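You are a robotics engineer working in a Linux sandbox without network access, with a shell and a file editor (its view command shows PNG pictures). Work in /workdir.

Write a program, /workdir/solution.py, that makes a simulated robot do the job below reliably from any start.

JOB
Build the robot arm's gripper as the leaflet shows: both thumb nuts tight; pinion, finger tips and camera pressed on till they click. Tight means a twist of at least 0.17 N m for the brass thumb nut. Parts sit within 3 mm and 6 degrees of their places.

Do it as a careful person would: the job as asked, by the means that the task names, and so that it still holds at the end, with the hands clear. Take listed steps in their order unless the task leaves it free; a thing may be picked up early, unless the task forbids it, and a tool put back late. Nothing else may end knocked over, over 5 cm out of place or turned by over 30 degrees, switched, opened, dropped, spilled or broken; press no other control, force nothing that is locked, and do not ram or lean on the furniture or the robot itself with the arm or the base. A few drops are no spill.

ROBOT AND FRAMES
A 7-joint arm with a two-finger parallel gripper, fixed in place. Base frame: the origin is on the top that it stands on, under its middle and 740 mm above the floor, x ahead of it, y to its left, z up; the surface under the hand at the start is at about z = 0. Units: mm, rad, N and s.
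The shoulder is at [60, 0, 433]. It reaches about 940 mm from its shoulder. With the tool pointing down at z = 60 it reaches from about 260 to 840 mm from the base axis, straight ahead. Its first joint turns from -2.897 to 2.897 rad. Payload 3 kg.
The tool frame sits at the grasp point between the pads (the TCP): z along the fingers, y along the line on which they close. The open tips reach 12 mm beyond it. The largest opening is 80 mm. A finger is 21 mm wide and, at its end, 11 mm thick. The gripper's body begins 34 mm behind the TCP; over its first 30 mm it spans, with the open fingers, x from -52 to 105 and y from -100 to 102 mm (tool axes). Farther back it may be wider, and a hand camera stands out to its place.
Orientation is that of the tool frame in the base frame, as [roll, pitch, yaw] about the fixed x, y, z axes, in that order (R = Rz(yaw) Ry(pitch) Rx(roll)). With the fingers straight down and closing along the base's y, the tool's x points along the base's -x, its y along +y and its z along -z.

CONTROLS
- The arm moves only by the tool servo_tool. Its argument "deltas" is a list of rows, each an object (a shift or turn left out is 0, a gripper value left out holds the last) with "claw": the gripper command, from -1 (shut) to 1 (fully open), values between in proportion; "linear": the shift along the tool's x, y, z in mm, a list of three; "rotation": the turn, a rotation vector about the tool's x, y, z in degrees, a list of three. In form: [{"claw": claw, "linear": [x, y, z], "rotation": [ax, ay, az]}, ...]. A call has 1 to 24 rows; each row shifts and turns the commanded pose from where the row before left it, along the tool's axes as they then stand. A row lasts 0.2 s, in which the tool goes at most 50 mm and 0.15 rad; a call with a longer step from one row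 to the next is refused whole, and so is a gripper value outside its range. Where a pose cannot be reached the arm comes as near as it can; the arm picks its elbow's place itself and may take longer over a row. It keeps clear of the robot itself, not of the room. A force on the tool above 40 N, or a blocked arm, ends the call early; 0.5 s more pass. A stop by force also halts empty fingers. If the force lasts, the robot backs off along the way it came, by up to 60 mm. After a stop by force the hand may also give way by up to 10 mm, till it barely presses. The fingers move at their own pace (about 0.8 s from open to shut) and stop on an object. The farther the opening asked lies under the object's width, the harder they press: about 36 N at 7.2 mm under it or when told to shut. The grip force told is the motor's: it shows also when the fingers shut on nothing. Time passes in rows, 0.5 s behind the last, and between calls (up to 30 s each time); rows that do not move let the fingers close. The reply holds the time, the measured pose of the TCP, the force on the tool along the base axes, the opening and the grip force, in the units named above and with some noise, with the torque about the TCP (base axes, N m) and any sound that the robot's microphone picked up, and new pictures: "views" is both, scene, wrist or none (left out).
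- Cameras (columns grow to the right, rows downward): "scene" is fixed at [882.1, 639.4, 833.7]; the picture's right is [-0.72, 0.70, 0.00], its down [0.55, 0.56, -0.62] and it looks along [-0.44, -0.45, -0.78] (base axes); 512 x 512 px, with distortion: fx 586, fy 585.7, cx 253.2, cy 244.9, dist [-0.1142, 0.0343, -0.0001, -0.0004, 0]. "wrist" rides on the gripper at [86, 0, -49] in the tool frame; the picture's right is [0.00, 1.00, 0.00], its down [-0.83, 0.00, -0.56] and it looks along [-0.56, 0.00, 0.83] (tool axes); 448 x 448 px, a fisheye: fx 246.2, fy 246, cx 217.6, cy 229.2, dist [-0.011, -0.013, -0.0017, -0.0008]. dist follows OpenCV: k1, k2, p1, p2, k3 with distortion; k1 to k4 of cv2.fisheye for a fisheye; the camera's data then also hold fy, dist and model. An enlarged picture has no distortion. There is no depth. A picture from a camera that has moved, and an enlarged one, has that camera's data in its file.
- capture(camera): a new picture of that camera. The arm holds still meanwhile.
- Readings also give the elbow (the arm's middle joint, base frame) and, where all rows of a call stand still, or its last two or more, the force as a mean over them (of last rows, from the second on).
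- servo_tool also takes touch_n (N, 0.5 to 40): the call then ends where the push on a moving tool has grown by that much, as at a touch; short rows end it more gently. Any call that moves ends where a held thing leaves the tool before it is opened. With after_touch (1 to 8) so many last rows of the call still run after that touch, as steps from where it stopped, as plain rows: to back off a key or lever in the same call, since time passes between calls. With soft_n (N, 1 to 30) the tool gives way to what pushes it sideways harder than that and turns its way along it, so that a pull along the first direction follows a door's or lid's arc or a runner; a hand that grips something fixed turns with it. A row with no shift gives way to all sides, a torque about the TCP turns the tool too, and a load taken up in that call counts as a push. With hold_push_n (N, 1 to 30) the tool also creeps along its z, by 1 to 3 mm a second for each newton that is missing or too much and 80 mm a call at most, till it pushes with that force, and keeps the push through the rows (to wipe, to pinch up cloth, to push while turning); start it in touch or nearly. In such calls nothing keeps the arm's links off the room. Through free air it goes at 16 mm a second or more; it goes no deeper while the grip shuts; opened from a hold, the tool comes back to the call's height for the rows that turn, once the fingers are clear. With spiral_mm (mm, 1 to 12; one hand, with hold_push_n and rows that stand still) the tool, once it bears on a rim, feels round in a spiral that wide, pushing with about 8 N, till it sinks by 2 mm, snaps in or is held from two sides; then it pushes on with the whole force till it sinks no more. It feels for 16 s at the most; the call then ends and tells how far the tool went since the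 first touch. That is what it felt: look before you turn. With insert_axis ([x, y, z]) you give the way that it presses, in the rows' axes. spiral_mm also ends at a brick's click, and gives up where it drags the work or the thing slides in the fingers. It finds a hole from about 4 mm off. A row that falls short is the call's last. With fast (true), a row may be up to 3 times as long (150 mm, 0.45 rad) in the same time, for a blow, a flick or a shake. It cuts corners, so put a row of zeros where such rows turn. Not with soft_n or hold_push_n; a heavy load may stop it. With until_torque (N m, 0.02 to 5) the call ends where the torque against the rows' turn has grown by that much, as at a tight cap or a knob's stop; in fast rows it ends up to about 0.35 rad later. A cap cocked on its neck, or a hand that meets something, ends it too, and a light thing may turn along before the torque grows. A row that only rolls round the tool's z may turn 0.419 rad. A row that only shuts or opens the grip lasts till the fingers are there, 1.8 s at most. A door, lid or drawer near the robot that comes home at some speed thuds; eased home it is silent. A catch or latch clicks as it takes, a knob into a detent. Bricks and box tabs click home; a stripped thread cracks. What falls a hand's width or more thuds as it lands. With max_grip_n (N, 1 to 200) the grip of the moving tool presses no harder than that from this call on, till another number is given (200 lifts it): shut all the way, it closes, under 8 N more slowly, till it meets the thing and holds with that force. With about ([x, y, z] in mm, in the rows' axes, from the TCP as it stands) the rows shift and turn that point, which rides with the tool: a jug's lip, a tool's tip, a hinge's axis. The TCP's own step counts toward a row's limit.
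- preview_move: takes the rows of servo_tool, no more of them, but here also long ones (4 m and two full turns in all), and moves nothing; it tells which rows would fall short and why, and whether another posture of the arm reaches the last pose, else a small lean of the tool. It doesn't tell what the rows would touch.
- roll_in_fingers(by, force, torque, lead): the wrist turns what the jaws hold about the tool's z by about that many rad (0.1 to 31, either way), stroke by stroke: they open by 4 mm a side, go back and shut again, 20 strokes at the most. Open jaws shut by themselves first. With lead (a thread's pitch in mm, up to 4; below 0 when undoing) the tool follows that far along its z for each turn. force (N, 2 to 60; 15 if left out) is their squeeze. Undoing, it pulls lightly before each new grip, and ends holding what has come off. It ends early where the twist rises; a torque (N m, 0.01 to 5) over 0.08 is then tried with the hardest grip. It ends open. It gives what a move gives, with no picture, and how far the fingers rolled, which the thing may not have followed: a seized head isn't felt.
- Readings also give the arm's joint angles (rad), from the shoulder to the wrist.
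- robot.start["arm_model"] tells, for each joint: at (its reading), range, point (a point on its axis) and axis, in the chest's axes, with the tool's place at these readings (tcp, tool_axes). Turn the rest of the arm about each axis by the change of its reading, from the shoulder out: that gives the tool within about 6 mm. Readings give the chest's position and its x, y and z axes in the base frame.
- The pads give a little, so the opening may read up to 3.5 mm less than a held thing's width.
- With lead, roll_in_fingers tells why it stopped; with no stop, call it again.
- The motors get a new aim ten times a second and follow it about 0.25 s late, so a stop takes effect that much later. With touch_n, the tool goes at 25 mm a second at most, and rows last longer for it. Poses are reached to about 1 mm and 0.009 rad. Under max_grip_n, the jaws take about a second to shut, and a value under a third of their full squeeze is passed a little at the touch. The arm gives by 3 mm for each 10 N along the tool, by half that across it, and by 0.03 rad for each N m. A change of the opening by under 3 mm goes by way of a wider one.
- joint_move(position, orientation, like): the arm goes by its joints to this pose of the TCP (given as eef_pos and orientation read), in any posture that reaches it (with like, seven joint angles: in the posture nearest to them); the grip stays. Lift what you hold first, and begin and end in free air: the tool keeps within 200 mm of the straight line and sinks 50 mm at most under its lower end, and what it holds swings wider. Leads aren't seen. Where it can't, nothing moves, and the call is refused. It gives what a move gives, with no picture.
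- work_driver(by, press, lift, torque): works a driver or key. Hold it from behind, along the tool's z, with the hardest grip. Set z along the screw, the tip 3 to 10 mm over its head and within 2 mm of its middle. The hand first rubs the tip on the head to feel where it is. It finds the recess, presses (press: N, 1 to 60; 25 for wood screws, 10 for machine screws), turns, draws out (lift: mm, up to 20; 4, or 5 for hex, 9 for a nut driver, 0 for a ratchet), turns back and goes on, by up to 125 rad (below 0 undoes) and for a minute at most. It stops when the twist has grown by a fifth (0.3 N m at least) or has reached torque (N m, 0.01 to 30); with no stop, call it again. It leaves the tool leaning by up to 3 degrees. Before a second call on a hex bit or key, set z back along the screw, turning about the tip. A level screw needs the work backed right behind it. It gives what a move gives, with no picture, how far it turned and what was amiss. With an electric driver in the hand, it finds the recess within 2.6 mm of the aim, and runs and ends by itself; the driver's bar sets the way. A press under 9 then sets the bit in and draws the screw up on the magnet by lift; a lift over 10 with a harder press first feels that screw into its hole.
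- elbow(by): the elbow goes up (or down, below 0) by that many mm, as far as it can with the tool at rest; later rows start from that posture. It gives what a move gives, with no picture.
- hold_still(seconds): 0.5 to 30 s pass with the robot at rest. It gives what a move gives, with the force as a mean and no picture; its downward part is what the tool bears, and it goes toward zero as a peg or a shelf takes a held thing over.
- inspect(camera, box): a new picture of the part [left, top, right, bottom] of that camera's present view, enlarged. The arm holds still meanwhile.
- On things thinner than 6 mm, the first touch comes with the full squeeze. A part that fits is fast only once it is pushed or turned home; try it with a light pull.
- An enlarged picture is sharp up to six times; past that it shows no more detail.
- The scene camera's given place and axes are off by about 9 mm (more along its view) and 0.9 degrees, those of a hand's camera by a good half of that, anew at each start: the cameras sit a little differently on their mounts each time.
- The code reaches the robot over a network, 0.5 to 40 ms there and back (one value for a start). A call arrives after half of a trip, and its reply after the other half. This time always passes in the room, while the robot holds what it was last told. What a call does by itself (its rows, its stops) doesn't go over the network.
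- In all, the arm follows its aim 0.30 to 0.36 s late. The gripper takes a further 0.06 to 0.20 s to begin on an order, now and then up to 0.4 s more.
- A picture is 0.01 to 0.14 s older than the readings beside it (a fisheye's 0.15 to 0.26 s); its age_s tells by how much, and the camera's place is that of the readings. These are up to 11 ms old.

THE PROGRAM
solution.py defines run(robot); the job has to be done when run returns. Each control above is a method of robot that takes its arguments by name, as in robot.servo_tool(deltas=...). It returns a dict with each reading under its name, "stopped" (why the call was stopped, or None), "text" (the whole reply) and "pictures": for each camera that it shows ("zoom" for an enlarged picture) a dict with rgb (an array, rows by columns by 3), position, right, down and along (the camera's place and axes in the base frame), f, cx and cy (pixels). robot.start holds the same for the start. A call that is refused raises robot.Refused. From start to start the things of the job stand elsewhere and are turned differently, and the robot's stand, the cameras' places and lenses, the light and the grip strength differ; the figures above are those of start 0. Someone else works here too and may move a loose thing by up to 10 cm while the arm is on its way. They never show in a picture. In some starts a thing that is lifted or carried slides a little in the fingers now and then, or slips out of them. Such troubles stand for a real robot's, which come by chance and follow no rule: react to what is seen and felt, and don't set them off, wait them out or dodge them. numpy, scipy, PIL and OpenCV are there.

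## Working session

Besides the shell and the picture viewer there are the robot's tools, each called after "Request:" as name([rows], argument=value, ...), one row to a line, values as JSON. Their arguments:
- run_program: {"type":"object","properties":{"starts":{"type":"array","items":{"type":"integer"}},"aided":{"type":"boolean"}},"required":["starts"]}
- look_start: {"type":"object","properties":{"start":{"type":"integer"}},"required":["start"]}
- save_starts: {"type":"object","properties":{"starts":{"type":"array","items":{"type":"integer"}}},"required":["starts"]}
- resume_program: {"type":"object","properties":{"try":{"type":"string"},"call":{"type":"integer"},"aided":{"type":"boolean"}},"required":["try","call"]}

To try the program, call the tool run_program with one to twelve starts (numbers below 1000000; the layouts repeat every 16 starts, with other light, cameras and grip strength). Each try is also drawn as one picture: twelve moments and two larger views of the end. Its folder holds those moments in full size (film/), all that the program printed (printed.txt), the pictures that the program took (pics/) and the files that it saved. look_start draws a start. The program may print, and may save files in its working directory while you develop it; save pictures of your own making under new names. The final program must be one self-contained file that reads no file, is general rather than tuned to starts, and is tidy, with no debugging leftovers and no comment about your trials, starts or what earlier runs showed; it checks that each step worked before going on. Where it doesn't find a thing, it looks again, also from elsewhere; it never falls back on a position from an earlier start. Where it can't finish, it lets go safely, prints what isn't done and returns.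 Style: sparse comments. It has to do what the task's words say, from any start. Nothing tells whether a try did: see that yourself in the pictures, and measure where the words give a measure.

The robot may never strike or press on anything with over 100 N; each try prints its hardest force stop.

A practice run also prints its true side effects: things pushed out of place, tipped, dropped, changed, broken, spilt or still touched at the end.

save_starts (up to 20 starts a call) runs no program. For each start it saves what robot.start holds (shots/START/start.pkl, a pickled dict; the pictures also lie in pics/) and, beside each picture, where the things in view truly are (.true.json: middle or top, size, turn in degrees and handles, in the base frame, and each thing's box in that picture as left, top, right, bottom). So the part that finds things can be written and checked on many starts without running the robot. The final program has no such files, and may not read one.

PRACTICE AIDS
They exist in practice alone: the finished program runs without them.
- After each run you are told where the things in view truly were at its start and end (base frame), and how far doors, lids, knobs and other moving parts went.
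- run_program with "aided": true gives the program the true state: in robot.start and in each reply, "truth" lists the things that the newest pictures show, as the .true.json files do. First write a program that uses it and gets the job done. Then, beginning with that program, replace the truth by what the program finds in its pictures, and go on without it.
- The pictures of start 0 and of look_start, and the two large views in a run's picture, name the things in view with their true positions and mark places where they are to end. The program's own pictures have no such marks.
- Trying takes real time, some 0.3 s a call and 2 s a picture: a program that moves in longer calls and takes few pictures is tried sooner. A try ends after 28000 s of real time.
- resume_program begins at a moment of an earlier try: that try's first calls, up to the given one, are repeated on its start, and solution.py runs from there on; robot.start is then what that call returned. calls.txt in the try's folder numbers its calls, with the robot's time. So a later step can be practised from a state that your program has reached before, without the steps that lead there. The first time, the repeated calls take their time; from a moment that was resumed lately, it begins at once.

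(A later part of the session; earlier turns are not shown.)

Request:
run_program(starts=[9], aided=true)

```text
start 9: the program ran to its end; ended at 337 s after 199 calls; force stops 0; side effects: gr camera is still touched; picture: runs/032_start9/film.png
truly, at the start (base frame, mm): black gripper servo middle [728.0, 74.0, 23.0], turned 68.0 degrees; blue toothed jaw middle [534.0, 269.0, 29.0], turned -67.0 degrees; blue toothed jaw middle [830.0, 207.0, 29.0], turned -86.0 degrees; grey bridge plate middle [375.0, 219.0, 8.0], turned -73.0 degrees; orange pinion middle [606.0, 79.0, 6.0], turned 164.0 degrees; red finger tip middle [597.0, 252.0, 12.0], turned 180.0 degrees; red finger tip middle [645.0, 143.0, 12.0], turned -64.0 degrees; brass thumb nut middle [417.0, 26.0, 7.0], turned 20.0 degrees; brass thumb nut middle [287.0, 310.0, 7.0], turned 165.0 degrees; green camera middle [440.0, 287.0, 14.0], turned -112.0 degrees; leaflet middle [543.0, -173.0, 133.0], turned -167.0 degrees
truly, at the end (base frame, mm): black gripper servo middle [728.0, 74.0, 23.0], turned 68.0 degrees; blue toothed jaw middle [534.0, 269.0, 29.0], turned -67.0 degrees; blue toothed jaw middle [830.0, 207.0, 29.0], turned -86.0 degrees; grey bridge plate middle [375.0, 219.0, 8.0], turned -73.0 degrees; orange pinion middle [606.0, 79.0, 6.0], turned 164.0 degrees; red finger tip middle [597.0, 252.0, 12.0], turned 180.0 degrees; red finger tip middle [645.0, 143.0, 12.0], turned -64.0 degrees; brass thumb nut middle [287.0, 310.0, 7.0], turned 165.0 degrees; green camera middle [550.0, 188.0, 48.0], turned -89.0 degrees; leaflet middle [543.0, -173.0, 133.0], turned -167.0 degrees
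in:[-0.1 0 11.6]F[0 0 0.]
spiral:[ 1.6 -0.1 -0.4]F[-0 -0 5.]
0 4 0.3 1 top:[1.5 0.1 5.5]F[ 0 -0 0.] dn:[ 1.5 0.1 -0.1]F[-3 2 2.]
1 4 0.3 1 top:[ 1.7 -0.1 6 ]F[ 0 0 -0.] dn:[ 1.1 0.3 -0.3]F[-2 -1 4.]
2 4 0.3 1 top:[1.3 0 4.7]F[-0 0 -0.] dn:[ 1.4 0.1 -0.2]F[-2 -1 6.]
3 4 1 1 top:[1.5 0 4.7]F[ 0 0 -0.] dn:[ 1.5 0.2 -0.1]F[-1 -1 3.]['snap']
4 4 1 1 top:[1.4 0.1 4.8]F[ 0 -0 -0.] dn:[ 1.3 0.1 -0.4]F[-2 -1 3.]['snap']
5 4 1 1 top:[1.5 0.1 4.7]F[ 0 -0 -0.] dn:[ 1.6 0 -0.2]F[-3 -1 4.]['snap']
6 4 3 1 top:[1.2 0 4.7]F[ 0 -0 0.] dn:[ 1.4 0.2 -0.2]F[-3 -2 5.]['snap']
7 4 3 1 top:[1.2 0.2 4.8]F[ 0 0 -0.] dn:[ 1.4 -0.1 -0.2]F[-1 0 4.]['snap']
8 4 3 1 top:[1.2 0 4.2]F[ 0 0 -0.] dn:[ 1.4 0.2 -0.3]F[-7 -1 6.]['snap']
9 4 3 1 top:[1.5 0.4 4.1]F[-1 -1 -0.] dn:[ 1.4 0.2 -0.1]F[-3 -1 5.]['snap']
10 4 0.3 0 top:[1.5 0.2 4.7]F[ 0 -0 -0.] dn:[ 1.4 0 -0.2]F[-4 1 6.]
11 4 0.3 0 top:[1.6 0.4 3.9]F[ 0 -1 0.] dn:[1.6 0 0 ]F[-4 -3 6.]
12 4 0.3 0 top:[1.5 0.2 4.1]F[-1 -1 -0.] dn:[ 1.4 0.2 -0.3]F[-2 -1 6.]
13 4 3 0 top:[1.3 0.2 3.4]F[-0 -0 -0.] dn:[ 1.6 0 -0.2]F[-4 -2 6.]['snap']
14 4 3 0 top:[1.6 0.4 3.2]F[-1 -1 -0.] dn:[ 1.3 0 -0.1]F[-6 -3 8.]['snap']
15 4 3 0 top:[1.6 0.2 3.6]F[-0 -0 -0.] dn:[ 1.6 0.2 -0.1]F[-4 -2 8.]['snap']
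16 4 3 0 top:[1.7 0.1 3.3]F[-0 0 -0.] dn:[ 1.6 0.1 -0.1]F[-4 -2 8.]['snap']
17 2 0.3 0 top:[1.3 0.4 1.4]F[-0 -1 0.] dn:[1.4 0.1 0 ]F[-4 -2 11.]['snap']
18 2 0.3 0 top:[1.3 0.1 0 ]F[ 0 -0 -3.] dn:[1.4 0.1 0 ]F[-6 -0 11.]
19 2 0.3 0 top:[ 1.5 0.2 -0.2]F[-2 -1 2.]['snap'] dn:[ 1.5 0.2 -0.2]F[-5 -2 13.]
20 2 1 0 top:[ 1.4 0.2 -0.2]F[ 0 -0 -0.] dn:[ 1.4 0.2 -0.2]F[-3 -1 12.]
21 2 1 0 top:[ 1.5 0.2 -0.2]F[-0 0 0.] dn:[ 1.5 0.2 -0.2]F[-5 -2 13.]
22 2 1 0 top:[ 1.5 0.2 -0.2]F[-0 0 0.] dn:[ 1.5 0.2 -0.2]F[-3 -3 12.]
23 9 3 0 top:[1.3 0.2 6.1]F[ 0 -0 -0.] dn:[ 1.5 0 -0.1]F[-6 -2 13.]['snap']
24 9 3 0 top:[1.6 0.4 5.6]F[ 0 0 -0.] dn:[ 1.6 0.1 -0.1]F[-6 -3 13.]['snap']
25 9 3 0 top:[1.7 0.3 5.5]F[-0 -0 -0.] dn:[ 1.5 0 -0.3]F[-3 -2 14.]
```

```bash
cd /workdir; ls; ls dev; wc -l dev/*.py; cat dev/build.sh
```

```text
dev
pics
runs
shots
solution.py
start0
tmp
arm.py
ba0.py
base.py
build.sh
dbg.py
debug.py
exp_arm.py
exp_roll.py
exp_snap.py
exp_tight.py
geo.py
geo_old.py
house.pkl
job0.py
job1.py
layouts.pkl
mk_layouts.py
models.py
models_old.py
mont.py
plan.py
show.py
show2.py
show3.py
sight.py
t_fit.py
t_hand.py
t_house.py
t_parts.py
t_pick.py
t_plan.py
t_scene.py
t_steps.py
t_survey.py
t_view.py
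tri.py
views10.pkl
views4.pkl
views7.pkl
views8.pkl
   259 dev/arm.py
    28 dev/ba0.py
    54 dev/base.py
    61 dev/dbg.py
    38 dev/debug.py
    56 dev/exp_arm.py
    15 dev/exp_roll.py
    27 dev/exp_snap.py
    20 dev/exp_tight.py
   311 dev/geo.py
   270 dev/geo_old.py
   211 dev/job0.py
   298 dev/job1.py
    25 dev/mk_layouts.py
    88 dev/models.py
    47 dev/models_old.py
    10 dev/mont.py
   132 dev/plan.py
    11 dev/show.py
    13 dev/show2.py
    13 dev/show3.py
   200 dev/sight.py
    17 dev/t_fit.py
    19 dev/t_hand.py
    21 dev/t_house.py
    58 dev/t_parts.py
    12 dev/t_pick.py
    24 dev/t_plan.py
    28 dev/t_scene.py
    16 dev/t_steps.py
    32 dev/t_survey.py
    17 dev/t_view.py
    15 dev/tri.py
  2446 total
cd /workdir; cat dev/geo.py dev/models.py dev/sight.py dev/arm.py dev/plan.py dev/job0.py dev/debug.py dev/job1.py "$@" > solution.py; python3 -c "import ast;ast.parse(open('solution.py').read())"
```

```bash
cd /workdir; cat dev/job1.py
```

```text
# ---------------------------------------------------------------- the job

class Step:
    """A part's place on the housing, and how far above it the part first meets its guide."""

    def __init__(self, name, kind, place, entry):
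        self.name, self.kind, self.seat, self.entry = name, kind, flat(*place), entry


STEPS = [
    Step('servo', 'servo', (0, 0, 7, 0), 28),
    Step('pinion', 'pinion', (0, 0, 46.6, 0), 7),
    *[Step(f'jaw {k + 1}', 'jaw', (side * JAW_POST, 0, DECK, k * np.pi), 23.5) for k, side in enumerate((1, -1))],
    Step('bridge plate', 'bridge', (0, 0, POST_TOP, 0), 15.5),
    *[Step(f'thumb nut {k + 1}', 'nut', (0, y, POST_TOP + 4, 0), 11.5) for k, y in enumerate(STUDS)],
    *[Step(f'finger tip {k + 1}', 'tip', (side * JAW_POST, 0, DECK + 43.8, 0), 13.5) for k, side in enumerate((1, -1))],
    Step('camera', 'camera', (*PEG, DECK, 0), 12),
]
CLICKING = ('pinion', 'tip', 'camera')
PITCH, TIGHT = 1.0, 0.22


class Astray(Exception):
    """A part is not where, or not held how, it was taken to be."""


class Handler(Scout):
    """Takes parts up and sets them down."""

    def pick(self, part, grip, opening):
        """Takes the part up; False if the hand cannot get to it."""
        arm = self.arm
        arm.grip(opening)
        if not self.travel(backed(part.pose @ grip.pose, grip.depth + 20)):
            return False
        view = arm.look(part.middle, part.radius + 12)
        hiding = self.room.blocks()
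        if behind(view.pose[:3, 3], part.points[::10], hiding).mean() < 0.6:
            now = refine(view, part, hiding, (20, 12, 8, 5, 3, 3))
            DEBUG(close=view, part=now)
            say('close', (now.middle - part.middle)[:2].round(1), rotation_between(part.pose, now.pose)[2].round(3), round(now.score, 2))
            if now.score < 0.5 or np.linalg.norm(now.middle - part.middle) > 4:
                raise Astray(f'the {part.kind} is not where it was seen')
            part.pose = now.pose
        T = part.pose @ grip.pose
        arm.settle(backed(T, grip.depth + 5))
        arm.move(T, 5, touch_n=5)
        self.say('down')
        if np.linalg.norm((arm.pose - T)[:3, 3]) < 4:
            arm.grip(0)
        if not grip.width - 4 < arm.width < max(grip.width, grip.span) + 1.5:
            self.say('missed')
            arm.grip(opening)
            arm.move(backed(T, grip.depth + 20), 15)
            raise Astray(f'the fingers did not close on the {part.kind}')
        self.room.loose.remove(part)
        self.grip, self.held = grip, Thing(part.kind, inverse(grip.square))
        view = self.look_at_held()
        stands = arm.pose @ self.held.pose
        stands = refine(view, Thing(part.kind, flat(*stands[:2, 3], part.pose[2, 3], yaw_of(stands))), hiding, (25, 16, 10, 6, 4, 3))
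        if stands.score > 0.5:
            self.held.pose = inverse(arm.pose) @ stands.pose
        self.first_sight = self.sight_of_held(view, self.held.pose)
        say('held', (self.held.pose @ grip.square)[:3, 3].round(1), rotation_between(inverse(grip.square), self.held.pose).round(3), round(stands.score, 2), 'w', arm.width, grip.width)
        arm.move(shifted(backed(arm.aim, 15), 5 * UP), 10)
        self.check_hold()
        return True

    def look_at_held(self):
        return self.arm.look(apply(self.arm.pose, self.held.middle), self.held.radius + 10)

    def sight_of_held(self, view, guess, reaches=(25, 16, 10, 6, 4, 3)):
        """The held part in the tool frame, as the picture shows it."""
        def pose(x):
            return frame(x[:3], turn(x[3:])) @ guess
        x, matched, _ = fit_edges(lambda x: [(view, view.tool @ pose(x), FEATURES[self.held.kind], ())], np.zeros(6),
                                  (3, 0.5, 3, 0.01, 0.08, 0.02), reaches)
        DEBUG(inhand=view, held=Thing(self.held.kind, guess), x=x)
        return Thing(self.held.kind, pose(x), matched)

    def check_hold(self):
        if self.arm.width < self.grip.width - 4.5:
            self.say('DROPPED')
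            self.held = None
            raise Astray(f'the {self.grip.kind} slipped out of the fingers')

    def carry(self, where, height):
        """Brings the held part to that height over its place; the hand's pose for it there, or None."""
        reached = self.travel(shifted(where @ inverse(self.held.pose), height * UP))
        self.check_hold()
        return where @ inverse(self.held.pose) if reached else None

    def note_sliding(self):
        """Looks whether the part has slid in the fingers; False if its pose there is no longer known."""
        now = self.sight_of_held(self.look_at_held(), self.first_sight.pose)
        slide = now.pose @ inverse(self.first_sight.pose)
        moved = np.linalg.norm(apply(slide, self.held.points) - self.held.points, axis=1).max()
        say('slide', slide[:3, 3].round(1), rotation_between(np.eye(4), slide).round(3), round(moved, 1), round(self.first_sight.score, 2), round(now.score, 2), 'SLID' if moved > 1.2 or now.score < 0.45 else '')
        if now.score < 0.45:
            return False
        if moved > 1.2:
            self.held.pose, self.first_sight = slide @ self.held.pose, now
        return True

    def set_down(self, there):
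        """Sets the held part down on the table; False if the hand cannot get there."""
        arm = self.arm
        T = self.carry(there, 25)
        if T is None:
            return False
        if self.note_sliding() and self.gauge()(shifted(there @ inverse(self.held.pose), 3 * UP)) > 1:
            T = there @ inverse(self.held.pose)
            arm.move(shifted(T, 15 * UP), 10)
        arm.move(shifted(T, -2 * UP), 5, touch_n=3)
        self.say('set down')
        arm.grip(self.grip.width + 12)
        self.room.loose.append(Thing(self.held.kind, there))
        self.held = None
        arm.move(backed(arm.aim, self.grip.depth + 20), 15)
        return True

    def put_aside(self, seat):
        """Frees the hand of what it holds."""
        part = Thing(self.held.kind, self.arm.pose @ self.held.pose)
        for _, there in zip(range(4), free_places(self.room, part, self.grip, seat)):
            if self.set_down(there):
                return
        raise GiveUp(f'there is no place to set the {part.kind} down')

    def shift(self, part, seat):
        """Moves an awkwardly placed part to where it can be gripped for fitting."""
        for grip, opening in shifting_grips(self.room.points(without=part), part)[:5]:
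            say('shift', part.kind, grip.x, grip.y, grip.floor, 'lean', grip.lean, 'off', grip.off, 'skew', grip.skew)
            if any(True for _ in free_places(self.room, part, grip, seat)) and self.pick(part, grip, opening):
                return self.put_aside(seat)
        raise Astray(f'the hand cannot get at the {part.kind}')


class Builder(Handler):
    def build(self):
        self.find_housing()
        self.survey()
        say([(p.kind[:3], *p.middle[:2].round().astype(int).tolist()) for p in self.room.loose])
        self.clear_surroundings()
        for step in STEPS:
            self.fit(step)
        self.inspect_work()

    def seat_of(self, step):
        return self.room.housing.pose @ step.seat

    def clear_surroundings(self):
        """Moves parts off the housing that the growing assembly would shut in."""
        housing = self.room.housing
        for index, step in {step.kind: (index, step) for index, step in enumerate(STEPS)}.values():
            points = np.concatenate([housing.points, *[Thing(s.kind, self.seat_of(s)).points for s in STEPS[:index]]])
            for part in [p for p in self.room.loose if p.kind == step.kind and np.linalg.norm(p.middle - housing.middle) < 160]:
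                if index and not shifting_grips(points, part, 0.7):
                    try:
                        part = self.look_closer(part)
                        if part:
                            self.shift(part, self.seat_of(step))
                    except Astray as trouble:
                        print(trouble)

    def fit(self, step):
        seat = self.seat_of(step)
        say('==', step.name, self.arm.reply['time'])
        for _ in range(10):
            try:
                part = self.locate(step.kind)
                for grip, opening, turned in fitting_grips(self.room.points(without=part), part, seat, wrist_turn(self.arm.aim))[:3]:
                    if self.pick(part, grip, opening):
                        return self.install(step, turned)
                self.shift(part, seat)
            except Astray as trouble:
                print(f'{step.name}: {trouble}')
                if self.held:
                    self.put_aside(seat)
        raise GiveUp(f'the {step.name} could not be fitted')

    def install(self, step, seat):
        arm, room = self.arm, self.room
        if step.kind == 'nut':
            seat = seat @ flat(0, 0, 0, 2.8 - wrist_turn(seat @ inverse(self.held.pose)))
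        top = max(thing.points[:, 2].max() for thing in (room.housing, *room.fitted))
        if self.carry(seat, top + 14 - seat[2, 3]) is None:
            raise Astray('the hand cannot bring it to its place')
        for _ in range(3):
            if self.insert(step, seat):
                break
        else:
            raise Astray('it does not go in')
        if step.kind == 'nut':
            self.screw_down(seat)
        arm.grip(self.grip.width + 6)
        self.held = None
        arm.move(raised(arm.aim, top + 45), 15)
        part = Thing(step.kind, seat)
        if not self.is_seated(part):
            raise Astray('it is not seen in its place')
        room.fitted.append(part)

    def insert(self, step, seat):
        """Lowers the held part onto its guide and presses it home; False, with the part lifted off, if it sticks."""
        arm = self.arm
        arm.move(shifted(seat @ inverse(self.held.pose), (step.entry + 8) * UP), 15, rest=2, touch_n=8)
        self.check_hold()
        known = self.note_sliding()
        P = seat @ inverse(self.held.pose)
        if not known or np.linalg.norm(lean_of(P)) > 0.12 or clearance(P, hand_blocks(self.grip.width + 6), self.room.points()) < 0.3:
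            raise Astray('it has slid in the fingers')
        over = shifted(P, (step.entry + 4) * UP)
        arm.settle(over)
        arm.clicked = False
        arm.move(shifted(P, -1.5 * UP), 3, touch_n=4)
        self.say('in')
        arm.press(5)
        self.say(f'pressed, left {(arm.pose - P)[2, 3]:.1f}')
        if (arm.pose - P)[2, 3] > step.entry - 2.5 and step.kind != 'pinion':
            arm.press(10, spiral_mm=3)
            self.say(f'SPIRAL, left {(arm.pose - P)[2, 3]:.1f}')
        for force in (9, 14, 20) if step.kind in CLICKING else ():
            if not arm.clicked:
                arm.press(force)
                self.say(f'pressed {force}, left {(arm.pose - P)[2, 3]:.1f}')
        left = (arm.pose - P)[2, 3]
        arm.ease_off()
        self.check_hold()
        if arm.clicked if step.kind in CLICKING else left < (step.entry - 2.5 if step.kind == 'nut' else 2):
            return True
        arm.move(raised(arm.aim, over[2, 3] + 4), 5, touch_n=15)
        return False

    def screw_down(self, seat):
        """Runs the nut down, stroke by stroke, with a light grip that slips once it bears."""
        arm = self.arm
        first, last = arm.chain.limits[:, 6] + (0.3, -0.25)
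        home = (seat @ inverse(self.held.pose))[2, 3]
        place = np.r_[seat[:2, 3], arm.pose[2, 3]]
        for _ in range(16):
            arm.grip(0, 10)
            place[2] = max(place[2] - PITCH * (last - arm.angles[6]) / (2 * np.pi), home)
            arm.spin(last, place)
            bears = arm.twist > 0.06 and place[2] < home + 2
            self.say(f'stroke {arm.twist:.2f}')
            self.check_hold()
            arm.grip(self.grip.width + 6)
            arm.spin(first, place)
            if (bears or place[2] == home) and self.tighten(place):
                return
        raise GiveUp('a thumb nut does not get tight')

    def tighten(self, place):
        """Turns on with a firm grip till the fingers slip on the nut; False if it is not tight by then."""
        arm = self.arm
        for force in (32, 200):
            arm.grip(0, force)
            twists = []
            for _ in range(12):
                arm.spin(arm.angles[6] + 0.06, place)
                twists.append(arm.twist)
            self.say(f'tighten {arm.reply["grasp_force"]} {twists} {np.mean(twists[3:]):.2f}')
            if np.mean(twists[3:]) > TIGHT:
                return True
            if np.mean(twists[6:]) < 0.08:
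                break
        arm.grip(self.grip.width + 6)
        return False

    def is_seated(self, part):
        hiding = [block for thing in self.room.fitted if thing is not part for block in thing.blocks]
        view = self.arm.look(part.middle, part.radius + 15)
        seen = refine(view, part, hiding, (12, 8, 5, 3, 3))
        DEBUG(after=view, fixed=[seen])
        truth = [(apply(inverse(self.room.housing.pose), t['centre']).round(1), t['yaw'], t['tilt']) for t in TRUTH if np.linalg.norm(np.array(t['centre']) - part.middle) < 8]
        say('seated', (seen.middle - part.middle)[:2].round(1), rotation_between(part.pose, seen.pose)[2].round(3), round(seen.score, 2), truth[:1])
        return True

    def inspect_work(self):
        pass

    def say(self, tag):
        r = self.arm.reply
        extra = [l[:50] for l in r['text'].split('\n') if l.startswith(('heard', 'stopped', 'spiral', 'felt'))]
        say(tag, r['time'], apply(inverse(self.room.housing.pose), self.arm.pose[:3, 3]).round(1), 'F', self.arm.force.round(1), 'w', r['grip_width'], *extra)


def run(robot):
    builder = Builder(Spy(robot))
    try:
        builder.build()
    except GiveUp as why:
        print('NOT DONE', why)
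    builder.arm.move(raised(builder.arm.aim, 260))
    print('finished', len(builder.room.fitted), builder.arm.reply['time'])
```

```bash
cd /workdir; cat dev/job0.py dev/arm.py
```

```text
# ---------------------------------------------------------------- getting about and looking

class GiveUp(Exception):
    pass


class Scout:
    """Moves the hand about the room and keeps track of where things are."""

    def __init__(self, robot):
        self.robot = robot
        self.arm = Arm(robot)
        self.room = Room()
        self.table = None
        self.held = None
        self.doubted = []

    def gauge(self):
        """A function that tells how much room the hand and its load have at a pose."""
        blocks, points = hand_blocks(self.arm.width), self.room.points()
        if not self.held:
            return lambda T: clearance(T, blocks, points)
        load, tree = self.held.points[::3], cKDTree(points)
        return lambda T: min(clearance(T, blocks, points), apply(T, load)[:, 2].min(),
                             tree.query(apply(T, load), distance_upper_bound=20)[0].min() - 2)

    def travel(self, goal):
        """Goes to goal by the lowest clear way; False if there is none."""
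        arm, room_at = self.arm, self.gauge()
        if room_at(goal) < 1:
            return False

        def way_up(T, height):
            least = min(10.0, room_at(T) - 1.5)
            outward = 90 * turn((0, 0, bearing(T[:3, 3])))[:, 0]
            for back, out in ((0, 0), (40, 0), (90, 0), (15, outward), (50, outward)):
                corners = [T, backed(T, back), shifted(backed(T, back), out)]
                corners.append(raised(corners[-1], height))
                if all(in_reach(P) and room_at(P) > least for P in lines_through(corners, 12)):
                    return corners
            return None

        def is_clear(first, last):
            shares = np.linspace(0, 1, int(np.abs(last - first) @ (50, 50, 30, 30, 15, 20, 8)) + 3)[1:]
            return all(room_at(arm.chain.forward(first + u * (last - first))[0]) > 9 for u in shares)

        near = np.linalg.norm((goal - arm.aim)[:2, 3]) < 40
        for height in (0 if near else 110, 130, 160, 200, 85, 260, 330):
            leave, arrive = way_up(arm.aim, height) or [arm.aim], way_up(goal, height)
            first = arm.angles if np.allclose(leave[-1], arm.aim) else arm.chain.posture(leave[-1])
            last = arrive and arm.chain.posture(arrive[-1])
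            if first is not None and last is not None and is_clear(first, last):
                if arm.along(leave) and is_clear(arm.angles, last) and arm.swing(arrive[-1], last) and arm.along(arrive[::-1]):
                    return True
                if arm.bumped:
                    raise GiveUp('the hand met something on its way')
                if self.held and arm.width < self.grip.width - 4.5:
                    break
        return False

    def viewpoints(self, target, height, slants, towards=None):
        """Poses from which the camera sees the target, the handiest first."""
        turns = np.r_[wrist_turn(self.arm.aim), np.linspace(-1.57, 3.14, 7)]
        options = []
        for slant in slants:
            for side in np.arange(8 if slant else 1) * np.pi / 4:
                eye = target + height * np.array([np.tan(slant) * np.cos(side), np.tan(slant) * np.sin(side), 1])
                if towards is not None and (target - eye)[:2] @ towards[:2] < 0:
                    continue
                for wrist, lean in product(turns, (0, -0.45) if slant > 0.6 else (0,)):
                    axes = down(wrist + np.pi + bearing(eye)) @ turn((0, lean, 0))
                    T = frame(eye - axes @ self.arm.mount[:3, 3], axes)
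                    column, row = self.arm.pixel_of(target, T)[0]
                    if 130 < column < 310 and 60 < row < 230 and in_reach(T):
                        effort = np.linalg.norm((T - self.arm.aim)[:3, 3]) + 90 * abs(wrist_turn(T) - turns[0])
                        options.append((effort + 500 * slant + abs(column - 218), len(options), eye, T))
        return [(eye, T) for _, _, eye, T in sorted(options)]

    def go_and_look(self, target, half, height, slants=(0, 0.3, 0.55, 0.75, 0.9), towards=None, part=None):
        """A picture of the target from the best place that the hand can get to, or None."""
        options = self.viewpoints(target, height, slants, towards)
        if part:
            options.sort(key=lambda option: round(5 * behind(option[0], part.points[::20], self.room.blocks()).mean()))
        room_at = self.gauge()
        free = (T for _, T in options if room_at(T) > 10)
        for _, T in zip(range(8), free):
            if self.travel(T):
                return self.arm.look(target, half)
        return None

    def find_housing(self):
        """Finds housing and leaflet in the scene camera, then measures the housing with the hand's."""
        scene = View(self.robot.start['pictures']['scene'])
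        for swing in (0.6, -1.2, 0.6, None):
            table = table_tint(scene)
            rough = None if table is None else find_housing(scene, table)
            leaflet = rough and find_leaflet(scene, table, rough)
            if leaflet:
                break
            if swing is None:
                raise GiveUp('the housing and the leaflet were not found')
            about = frame(SHOULDER) @ flat(0, 0, 0, swing) @ frame(-SHOULDER)
            self.arm.move(raised(self.arm.aim, 340))
            self.arm.move(about @ self.arm.aim, rest=2)
            scene = View(self.robot.capture(camera='scene')['pictures']['scene'])
        rough = refine(scene, rough, reaches=(4, 3, 2, 2))
        self.room.fixed += [rough, leaflet]
        self.calibrate(rough)
        rough.pose = rough.pose @ flat(0, 0, 0, np.pi * (rough.pose[:3, 0] @ self.room.housing.pose[:3, 0] < 0))
        error = self.room.housing.pose @ inverse(rough.pose)
        housing, leaflet = self.room.housing, Thing('leaflet', error @ leaflet.pose)
        back = apply(inverse(housing.pose), leaflet.pose[:3, 3])[1]
        wall = Thing('wall', housing.pose @ flat(0, back, 0, np.pi * (back > 0)))
        self.room.fixed[1:] = [housing, Thing('peg', housing.pose), leaflet, wall]

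    def calibrate(self, rough):
        """Fits the housing's place and the camera's mount together, from all round."""
        arm, place = self.arm, rough.pose[:3, 3]
        first = self.go_and_look(place + 30 * UP, 200, 250)
        self.table = first and table_tint(first)
        housing = self.table is not None and find_housing(first, self.table)
        if not housing:
            raise GiveUp('the hand camera does not find the housing')
        ends = [refine(first, Thing('housing', housing.pose @ flat(0, 0, 0, a))) for a in (0, np.pi)]
        housing = min(ends, key=lambda h: sample(first.ink('light'), first.project(apply(h.pose, (*PEG, 46)))[None])[0, 0])
        place, views = housing.pose[:3, 3], [first]
        stations = [(-1.5, -40, 0, 150, 0), (-1.5, 50, 50, 140, 0), (0, -20, -50, 140, 0), (0, -10, 0, 150, 0.3),
                    (1.6, -30, 0, 150, 0), (3.0, 10, 40, 140, -0.3), (3.0, -50, -30, 150, 0)]
        for wrist, back, side, height, tilt in stations if wrist_turn(arm.aim) < 0.8 else stations[::-1]:
            axes = down(wrist + np.pi + bearing(place))
            if self.travel(frame(place + axes @ (back, side, -height), axes @ turn((0, tilt, 0)))):
                views.append(arm.look(place + 30 * UP, 90))
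        mount = arm.mount

        def scene(x):
            for view in views:
                view.pose = view.tool @ mount @ frame(x[4:7], turn(x[7:]))
            return [(view, flat(*x[:4]), FEATURES['housing'], ()) for view in views]

        start = np.r_[place[:2], 0, yaw_of(housing.pose), np.zeros(6)]
        spread = (8, 8, 0.5, 0.05, 6, 6, 10, 0.015, 0.015, 0.015)
        DEBUG(views=views, housing=housing, mount=mount)
        x, matched, _ = fit_edges(scene, start, spread, (50, 35, 25, 16, 10, 6, 4, 3, 3))
        say('calibration', x.round(3), matched)
        if matched < 0.6:
            raise GiveUp('the housing could not be measured')
        self.room.housing = Thing('housing', flat(*x[:4]))
        arm.mount = mount @ frame(x[4:7], turn(x[7:]))

    def note_parts(self, view):
        """Replaces what is known of the loose parts in view by what the picture shows."""
        table = table_tint(view)
        self.table = self.table if table is None else table
        hiding = self.room.blocks() + view.hand
        seen = spot(view, self.table, hiding)
        self.room.bare |= ground_map(view, colour_masks(view, self.table)['table']) > 0.5
        DEBUG(survey=view, fixed=self.room.fixed + self.room.fitted, parts=seen)

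        def grade(part):
            """How well the picture shows a part at that place."""
            pixels = view.project(part.points[::20])
            inside = ((pixels > 5) & (pixels < len(view.rgb) - 5)).all(1).mean()
            way = view.pose[:3, 3] - part.middle
            return (inside * (1 - behind(view.pose[:3, 3], part.points[::20], hiding).mean())) ** 3 * view.focal[0] * way[2] / (way @ way)

        for part in seen:
            part.grade = grade(part)
        kept = [old for old in self.room.loose if grade(old) < max(0.6 * old.grade, 0.2)]
        fresh = [new for new in seen if new.grade > 0.2 and self.room.holds(new) and not any(new.overlaps(old) for old in kept)]
        self.room.loose = kept + fresh
        return fresh

    def survey(self, wanted=None, turn_by=0.0):
        """Looks over the table on both sides of the housing; with a kind, only till one is seen."""
        for out in (1, 0, -1):
            towards = turn((0, 0, turn_by)) @ self.room.housing.pose[:3, 0] * out
            view = self.go_and_look(self.room.housing.pose[:3, 3] + 260 * towards, 300, 290, (0.3, 0.55) if out else (0, 0.3), towards)
            if view and any(part.kind == wanted for part in self.note_parts(view)):
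                return

    def look_closer(self, part):
        """The part as measured from close by, or None if it is not there."""
        view = self.go_and_look(part.middle, 100, 230, part=part)
        self.room.loose = [other for other in self.room.loose if other is not part]
        seen = [new for new in (self.note_parts(view) if view else ()) if new.kind == part.kind]
        for new in sorted(seen, key=lambda p: np.linalg.norm(p.middle - part.middle)):
            fitted = refine(view, new, self.room.blocks())
            say('located', part.kind, fitted.middle[:2].round(1), round(np.degrees(yaw_of(fitted.pose))), round(new.score, 2), round(fitted.score, 2))
            if fitted.score > 0.5:
                new.pose = fitted.pose
                return new
        self.doubted.append(part)
        return None

    def promise(self, part):
        doubts = sum(part.kind == other.kind and part.overlaps(other) for other in self.doubted)
        return part.score - np.linalg.norm(part.middle - self.room.housing.middle) / 1000 - 0.5 * doubts

    def locate(self, kind):
        """A loose part of the kind, measured from close by."""
        for turn_by in (0, 0.5, -0.5, 1.57, None):
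            for _ in range(4):
                known = [part for part in self.room.loose if part.kind == kind and self.promise(part) > -1]
                part = known and self.look_closer(max(known, key=self.promise))
                if part:
                    return part
            if turn_by is not None:
                self.survey(kind, turn_by)
        raise GiveUp(f'no loose {kind} was found')


# ---------------------------------------------------------------- the arm's shape and reach

SHOULDER = np.array([60.0, 0.0, 433.0])
UP = np.array([0.0, 0.0, 1.0])
GIVE = 0.3  # mm per N along the tool


def down(yaw):
    c, s = np.cos(yaw), np.sin(yaw)
    return np.array([[c, s, 0], [s, -c, 0], [0, 0, -1.0]])


def backed(T, by):
    return shifted(T, -by * T[:3, 2])


def raised(T, height):
    return shifted(T, UP * max(height - T[2, 3], 0))


def lean_of(T):
    axis = np.cross(-UP, T[:3, 2])
    return axis / max(np.linalg.norm(axis), 1e-9) * np.arctan2(np.linalg.norm(axis), -T[2, 2])


def bearing(place):
    return np.arctan2(place[1] - SHOULDER[1], place[0] - SHOULDER[0])


def wrist_turn(T):
    """How far the hand is turned on the arm, counted so that its blind sector is never crossed."""
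    return wrap(yaw_of(turn(-lean_of(T)) @ T[:3, :3]) - np.pi - bearing(T[:3, 3]) - 0.785) + 0.785


def wrist_of(T):
    flange = T[:3, 3] - 207 * T[:3, 2]
    inward = np.cross(T[:3, 2], np.cross(SHOULDER - flange, T[:3, 2]))
    return flange + 88 * inward / np.linalg.norm(inward)


def in_reach(T):
    return 228 < np.linalg.norm(wrist_of(T) - SHOULDER) < 708 and -1.9 < wrist_turn(T) < 3.45


# The hand in the tool frame, as blocks (x0, x1, y0, y1, front) that reach back for good.
HAND_BODY = np.array([(-35, 35, -104, 104, -28), (-55, 0, -24, 24, -42.5), (-45, 0, -60, 60, -40),
                      (79, 103, -15, 15, -46), (0, 103, -15, 15, -57), (-70, 70, -70, 70, -100)])


def hand_blocks(opening):
    h = opening / 2
    fingers = [(-10.5, 10.5, *sorted((side * h, side * (h + thick))), front)
               for side in (-1, 1) for thick, front in ((11.5, 12), (23, -3.5), (28, -19.5))]
    return np.vstack([fingers, HAND_BODY])


def hand_solids(opening):
    """What shows of the hand in its own camera."""
    h = opening / 2
    fingers = [Solid([(x, side * y, z) for x in (-10.5, 10.5) for y, z in section])
               for side in (-1, 1) for section in (((h, 12), (h + 11.5, 12), (h, -9), (h + 12, -9)),
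                                                   ((h + 7, -3), (h + 13, -3), (h + 12, -34), (h + 27, -34), (h + 27, -20)))]
    return [*fingers, box(-32, 32, -102, 102, -100, -33)]


def line_between(A, B, step):
    """Poses on the straight way from A to B, one to a row."""
    shift, spin = (B - A)[:3, 3], rotation_between(A, B)
    rows = int(max(np.linalg.norm(shift) / step, np.linalg.norm(spin) / 0.13)) + 1
    return [frame(A[:3, 3] + u * shift, turn(u * spin) @ A[:3, :3]) for u in np.arange(1, rows + 1) / rows]


def lines_through(corners, step):
    return [T for A, B in zip(corners, corners[1:]) if not np.allclose(A, B) for T in line_between(A, B, step)]


def rows_through(start, poses):
    steps = [inverse(A) @ B for A, B in zip([start, *poses], poses)]
    return [{'linear': D[:3, 3].tolist(), 'rotation': Rotation.from_matrix(D[:3, :3]).as_rotvec(degrees=True).tolist()}
            for D in steps]


class Chain:
    """The arm's joints."""

    def __init__(self, start):
        model = start['arm_model']
        chest = frame(start['chest position'], np.array(start['chest axes']).T)
        self.zero, self.limits = np.array(model['at']), np.array(model['range']).T
        self.points, self.axes = apply(chest, model['point']), np.array(model['axis']) @ chest[:3, :3].T
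        self.tool = chest @ frame(model['tcp'], np.array(model['tool_axes']).T)

    def forward(self, angles):
        T, axes, points = np.eye(4), [], []
        for point, axis, R in zip(self.points, self.axes, turn(self.axes * (angles - self.zero)[:, None])):
            axes.append(T[:3, :3] @ axis)
            points.append(apply(T, point))
            T = T @ frame(point - R @ point, R)
        return T @ self.tool, np.array(axes), np.array(points)

    def posture(self, T):
        """Joint angles for the pose, with the elbow up and the forearm untwisted; None if out of reach."""
        angles = np.array([bearing(wrist_of(T)), 0.4, 0, 2.2, 0, 0.5, -wrist_turn(T)])
        freedom = np.diag([1, 1, 0.3, 1, 0.3, 1, 1])
        for _ in range(60):
            now, axes, points = self.forward(angles)
            miss = np.r_[(T - now)[:3, 3] / 300, rotation_between(now, T)]
            if np.linalg.norm(miss) < 1e-3:
                return angles
            J = np.vstack([np.cross(axes, now[:3, 3] - points).T / 300, axes.T])
            step = freedom @ J.T @ np.linalg.solve(J @ freedom @ J.T + 0.002 * np.eye(6), miss)
            angles = np.clip(angles + step / max(np.abs(step).max() / 0.3, 1), self.limits[0] + 0.04, self.limits[1] - 0.04)
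        return None


# ---------------------------------------------------------------- driving the arm

class Arm:
    def __init__(self, robot):
        self.robot = robot
        self.chain = Chain(robot.start)
        self.clicked = False
        self.note(robot.start)
        self.aim = self.pose.copy()
        self.lens = View(robot.start['pictures']['wrist'])
        self.mount = inverse(self.pose) @ self.lens.pose
        self.at_rest = True

    def note(self, reply):
        self.reply = reply
        self.pose = frame(reply['eef_pos'], Rotation.from_euler('xyz', reply['orientation']).as_matrix())
        self.angles = np.array(reply['joint angles'])
        self.width = reply['grip_width']
        self.force = np.array(reply.get('mean force', reply['contact_force']))
        self.twist = reply['moment'][2]
        self.clicked |= 'snap' in reply['text'] or 'click' in reply['text']
        self.bumped = 'passed its limit' in (reply.get('stopped') or '')

    def follow(self, poses, **options):
        """Runs through the poses; False if the call was cut short."""
        rows = rows_through(self.aim, poses)
        self.at_rest = False
        for first in range(0, len(rows), 24):
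            self.note(self.robot.servo_tool(deltas=rows[first:first + 24], **options))
            if self.reply['stopped'] or 'commanded pose' in self.reply['text']:
                self.aim = self.pose.copy()
                return False
        self.aim = poses[-1] if np.linalg.norm((poses[-1] - self.pose)[:3, 3]) < 15 else self.pose.copy()
        return True

    def move(self, T, step=45.0, rest=0, **options):
        done = self.follow(line_between(self.aim, T, step) + [T] * rest, **options)
        self.at_rest = done and rest > 1
        return done

    def along(self, corners):
        """Goes in straight lines through the corners."""
        poses = lines_through(corners, 30)
        return not poses or self.follow(poses)

    def swing(self, T, angles):
        """Goes to T by the joints; False if that is refused or cut short."""
        try:
            self.note(self.robot.joint_move(position=T[:3, 3].tolist(), like=angles.tolist(),
                                            orientation=Rotation.from_matrix(T[:3, :3]).as_euler('xyz').tolist()))
        except self.robot.Refused:
            return False
        self.at_rest = False
        self.aim = self.pose.copy() if self.reply['stopped'] else T
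        return not self.reply['stopped']

    def spin(self, to, place):
        """Turns the last joint alone to that angle, ending with the TCP at place."""
        angles = np.r_[self.angles[:6], to]
        return self.swing(frame(place, down(yaw_of(self.pose) + self.angles[6] - to)), angles)

    def press(self, force, rows=6, **options):
        self.follow([self.aim] * rows, hold_push_n=force, **options)
        self.aim = backed(self.pose, -GIVE * abs(self.force[2]))

    def ease_off(self):
        self.move(backed(self.aim, GIVE * abs(self.force[2])))

    def settle(self, T, within=0.4):
        """Goes to T and takes out what the arm misses it by."""
        self.move(T, 20, rest=2)
        for _ in range(3):
            miss, askew = (T - self.pose)[:3, 3], rotation_between(self.pose, T)
            if np.hypot(*miss[:2]) < within and np.linalg.norm(askew) < 0.012:
                break
            self.move(frame(self.aim[:3, 3] + 0.7 * miss, turn(0.6 * askew) @ self.aim[:3, :3]), rest=2)

    def grip(self, opening, force=200):
        self.note(self.robot.servo_tool(deltas=[{'claw': float(np.clip(opening / 40 - 1, -1, 1))}], max_grip_n=force))

    def pixel_of(self, points, T):
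        self.lens.pose = T @ self.mount
        return self.lens.project(points)

    def look(self, point, half):
        """An enlarged picture that spans `half` mm to each side of the point."""
        if not self.at_rest:
            self.note(self.robot.hold_still(seconds=0.5))
            self.at_rest = True
        centre = self.pixel_of(point, self.pose)[0]
        reach = max(np.arctan2(half, np.linalg.norm(point - self.lens.pose[:3, 3])) * self.lens.focal[0], 30)
        if reach > 125:
            view = View(self.robot.capture(camera='wrist')['pictures']['wrist'])
        else:
            centre = np.clip(centre, reach, len(self.lens.rgb) - reach)
            box = [int(v) for v in (*(centre - reach), *(centre + reach))]
            view = View(self.robot.inspect(camera='wrist', box=box)['pictures']['zoom'])
        view.tool, view.pose = self.pose.copy(), self.pose @ self.mount
        view.hand = [(solid, view.tool) for solid in hand_solids(self.width)]
        return view


# ---------------------------------------------------------------- what stands about

class Room:
    def __init__(self):
        self.housing = None
        self.fixed = [Thing('stand', np.eye(4))]
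        self.fitted = []
        self.loose = []
        self.bare = np.zeros(GROUND.shape[:2], bool)

    def points(self, without=None):
        return np.concatenate([thing.points for thing in self.fixed + self.fitted + self.loose if thing is not without])

    def blocks(self):
        return [block for thing in self.fixed + self.fitted if thing.kind != 'wall' for block in thing.blocks]

    def holds(self, part):
        """Whether the part lies within the work space round the housing."""
        wall = self.fixed[-1]
        return np.linalg.norm(part.middle - self.housing.middle) < 560 and apply(inverse(wall.pose), part.middle)[1] > -150


def clearance(T, blocks, points, most=15.0):
    """How far the hand at T, and the forearm, stay from the points and the table."""
    corners = np.array([(x, y, front) for x0, x1, y0, y1, front in blocks for x in (x0, x1) for y in (y0, y1)])
    heights = apply(T, corners)[:, 2]
    least = min(most, heights[np.abs(corners[:, 2] - 12) > 0.1].min())
    local = (points - T[:3, 3]) @ T[:3, :3]
    local = local[(np.abs(local[:, 0] - 20) < 90 + most) & (np.abs(local[:, 1]) < 104 + most) & (local[:, 2] < blocks[:, 4].max() + most)]
    for x0, x1, y0, y1, front in blocks:
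        x, y, z = local[local[:, 2] < front + least].T
        if len(x):
            gaps = np.maximum([np.abs(x - (x0 + x1) / 2) - (x1 - x0) / 2, np.abs(y - (y0 + y1) / 2) - (y1 - y0) / 2, z - front], 0)
            least = min(least, np.sqrt((gaps ** 2).sum(0).min()))
    wrist = wrist_of(T)
    high = points[points[:, 2] > wrist[2] - 90]
    for joint in (wrist, 0.8 * wrist + 0.2 * SHOULDER, T[:3, 3] - 207 * T[:3, 2]):
        if len(high):
            least = min(least, np.linalg.norm(high - joint, axis=1).min() - 72)
    return least
```

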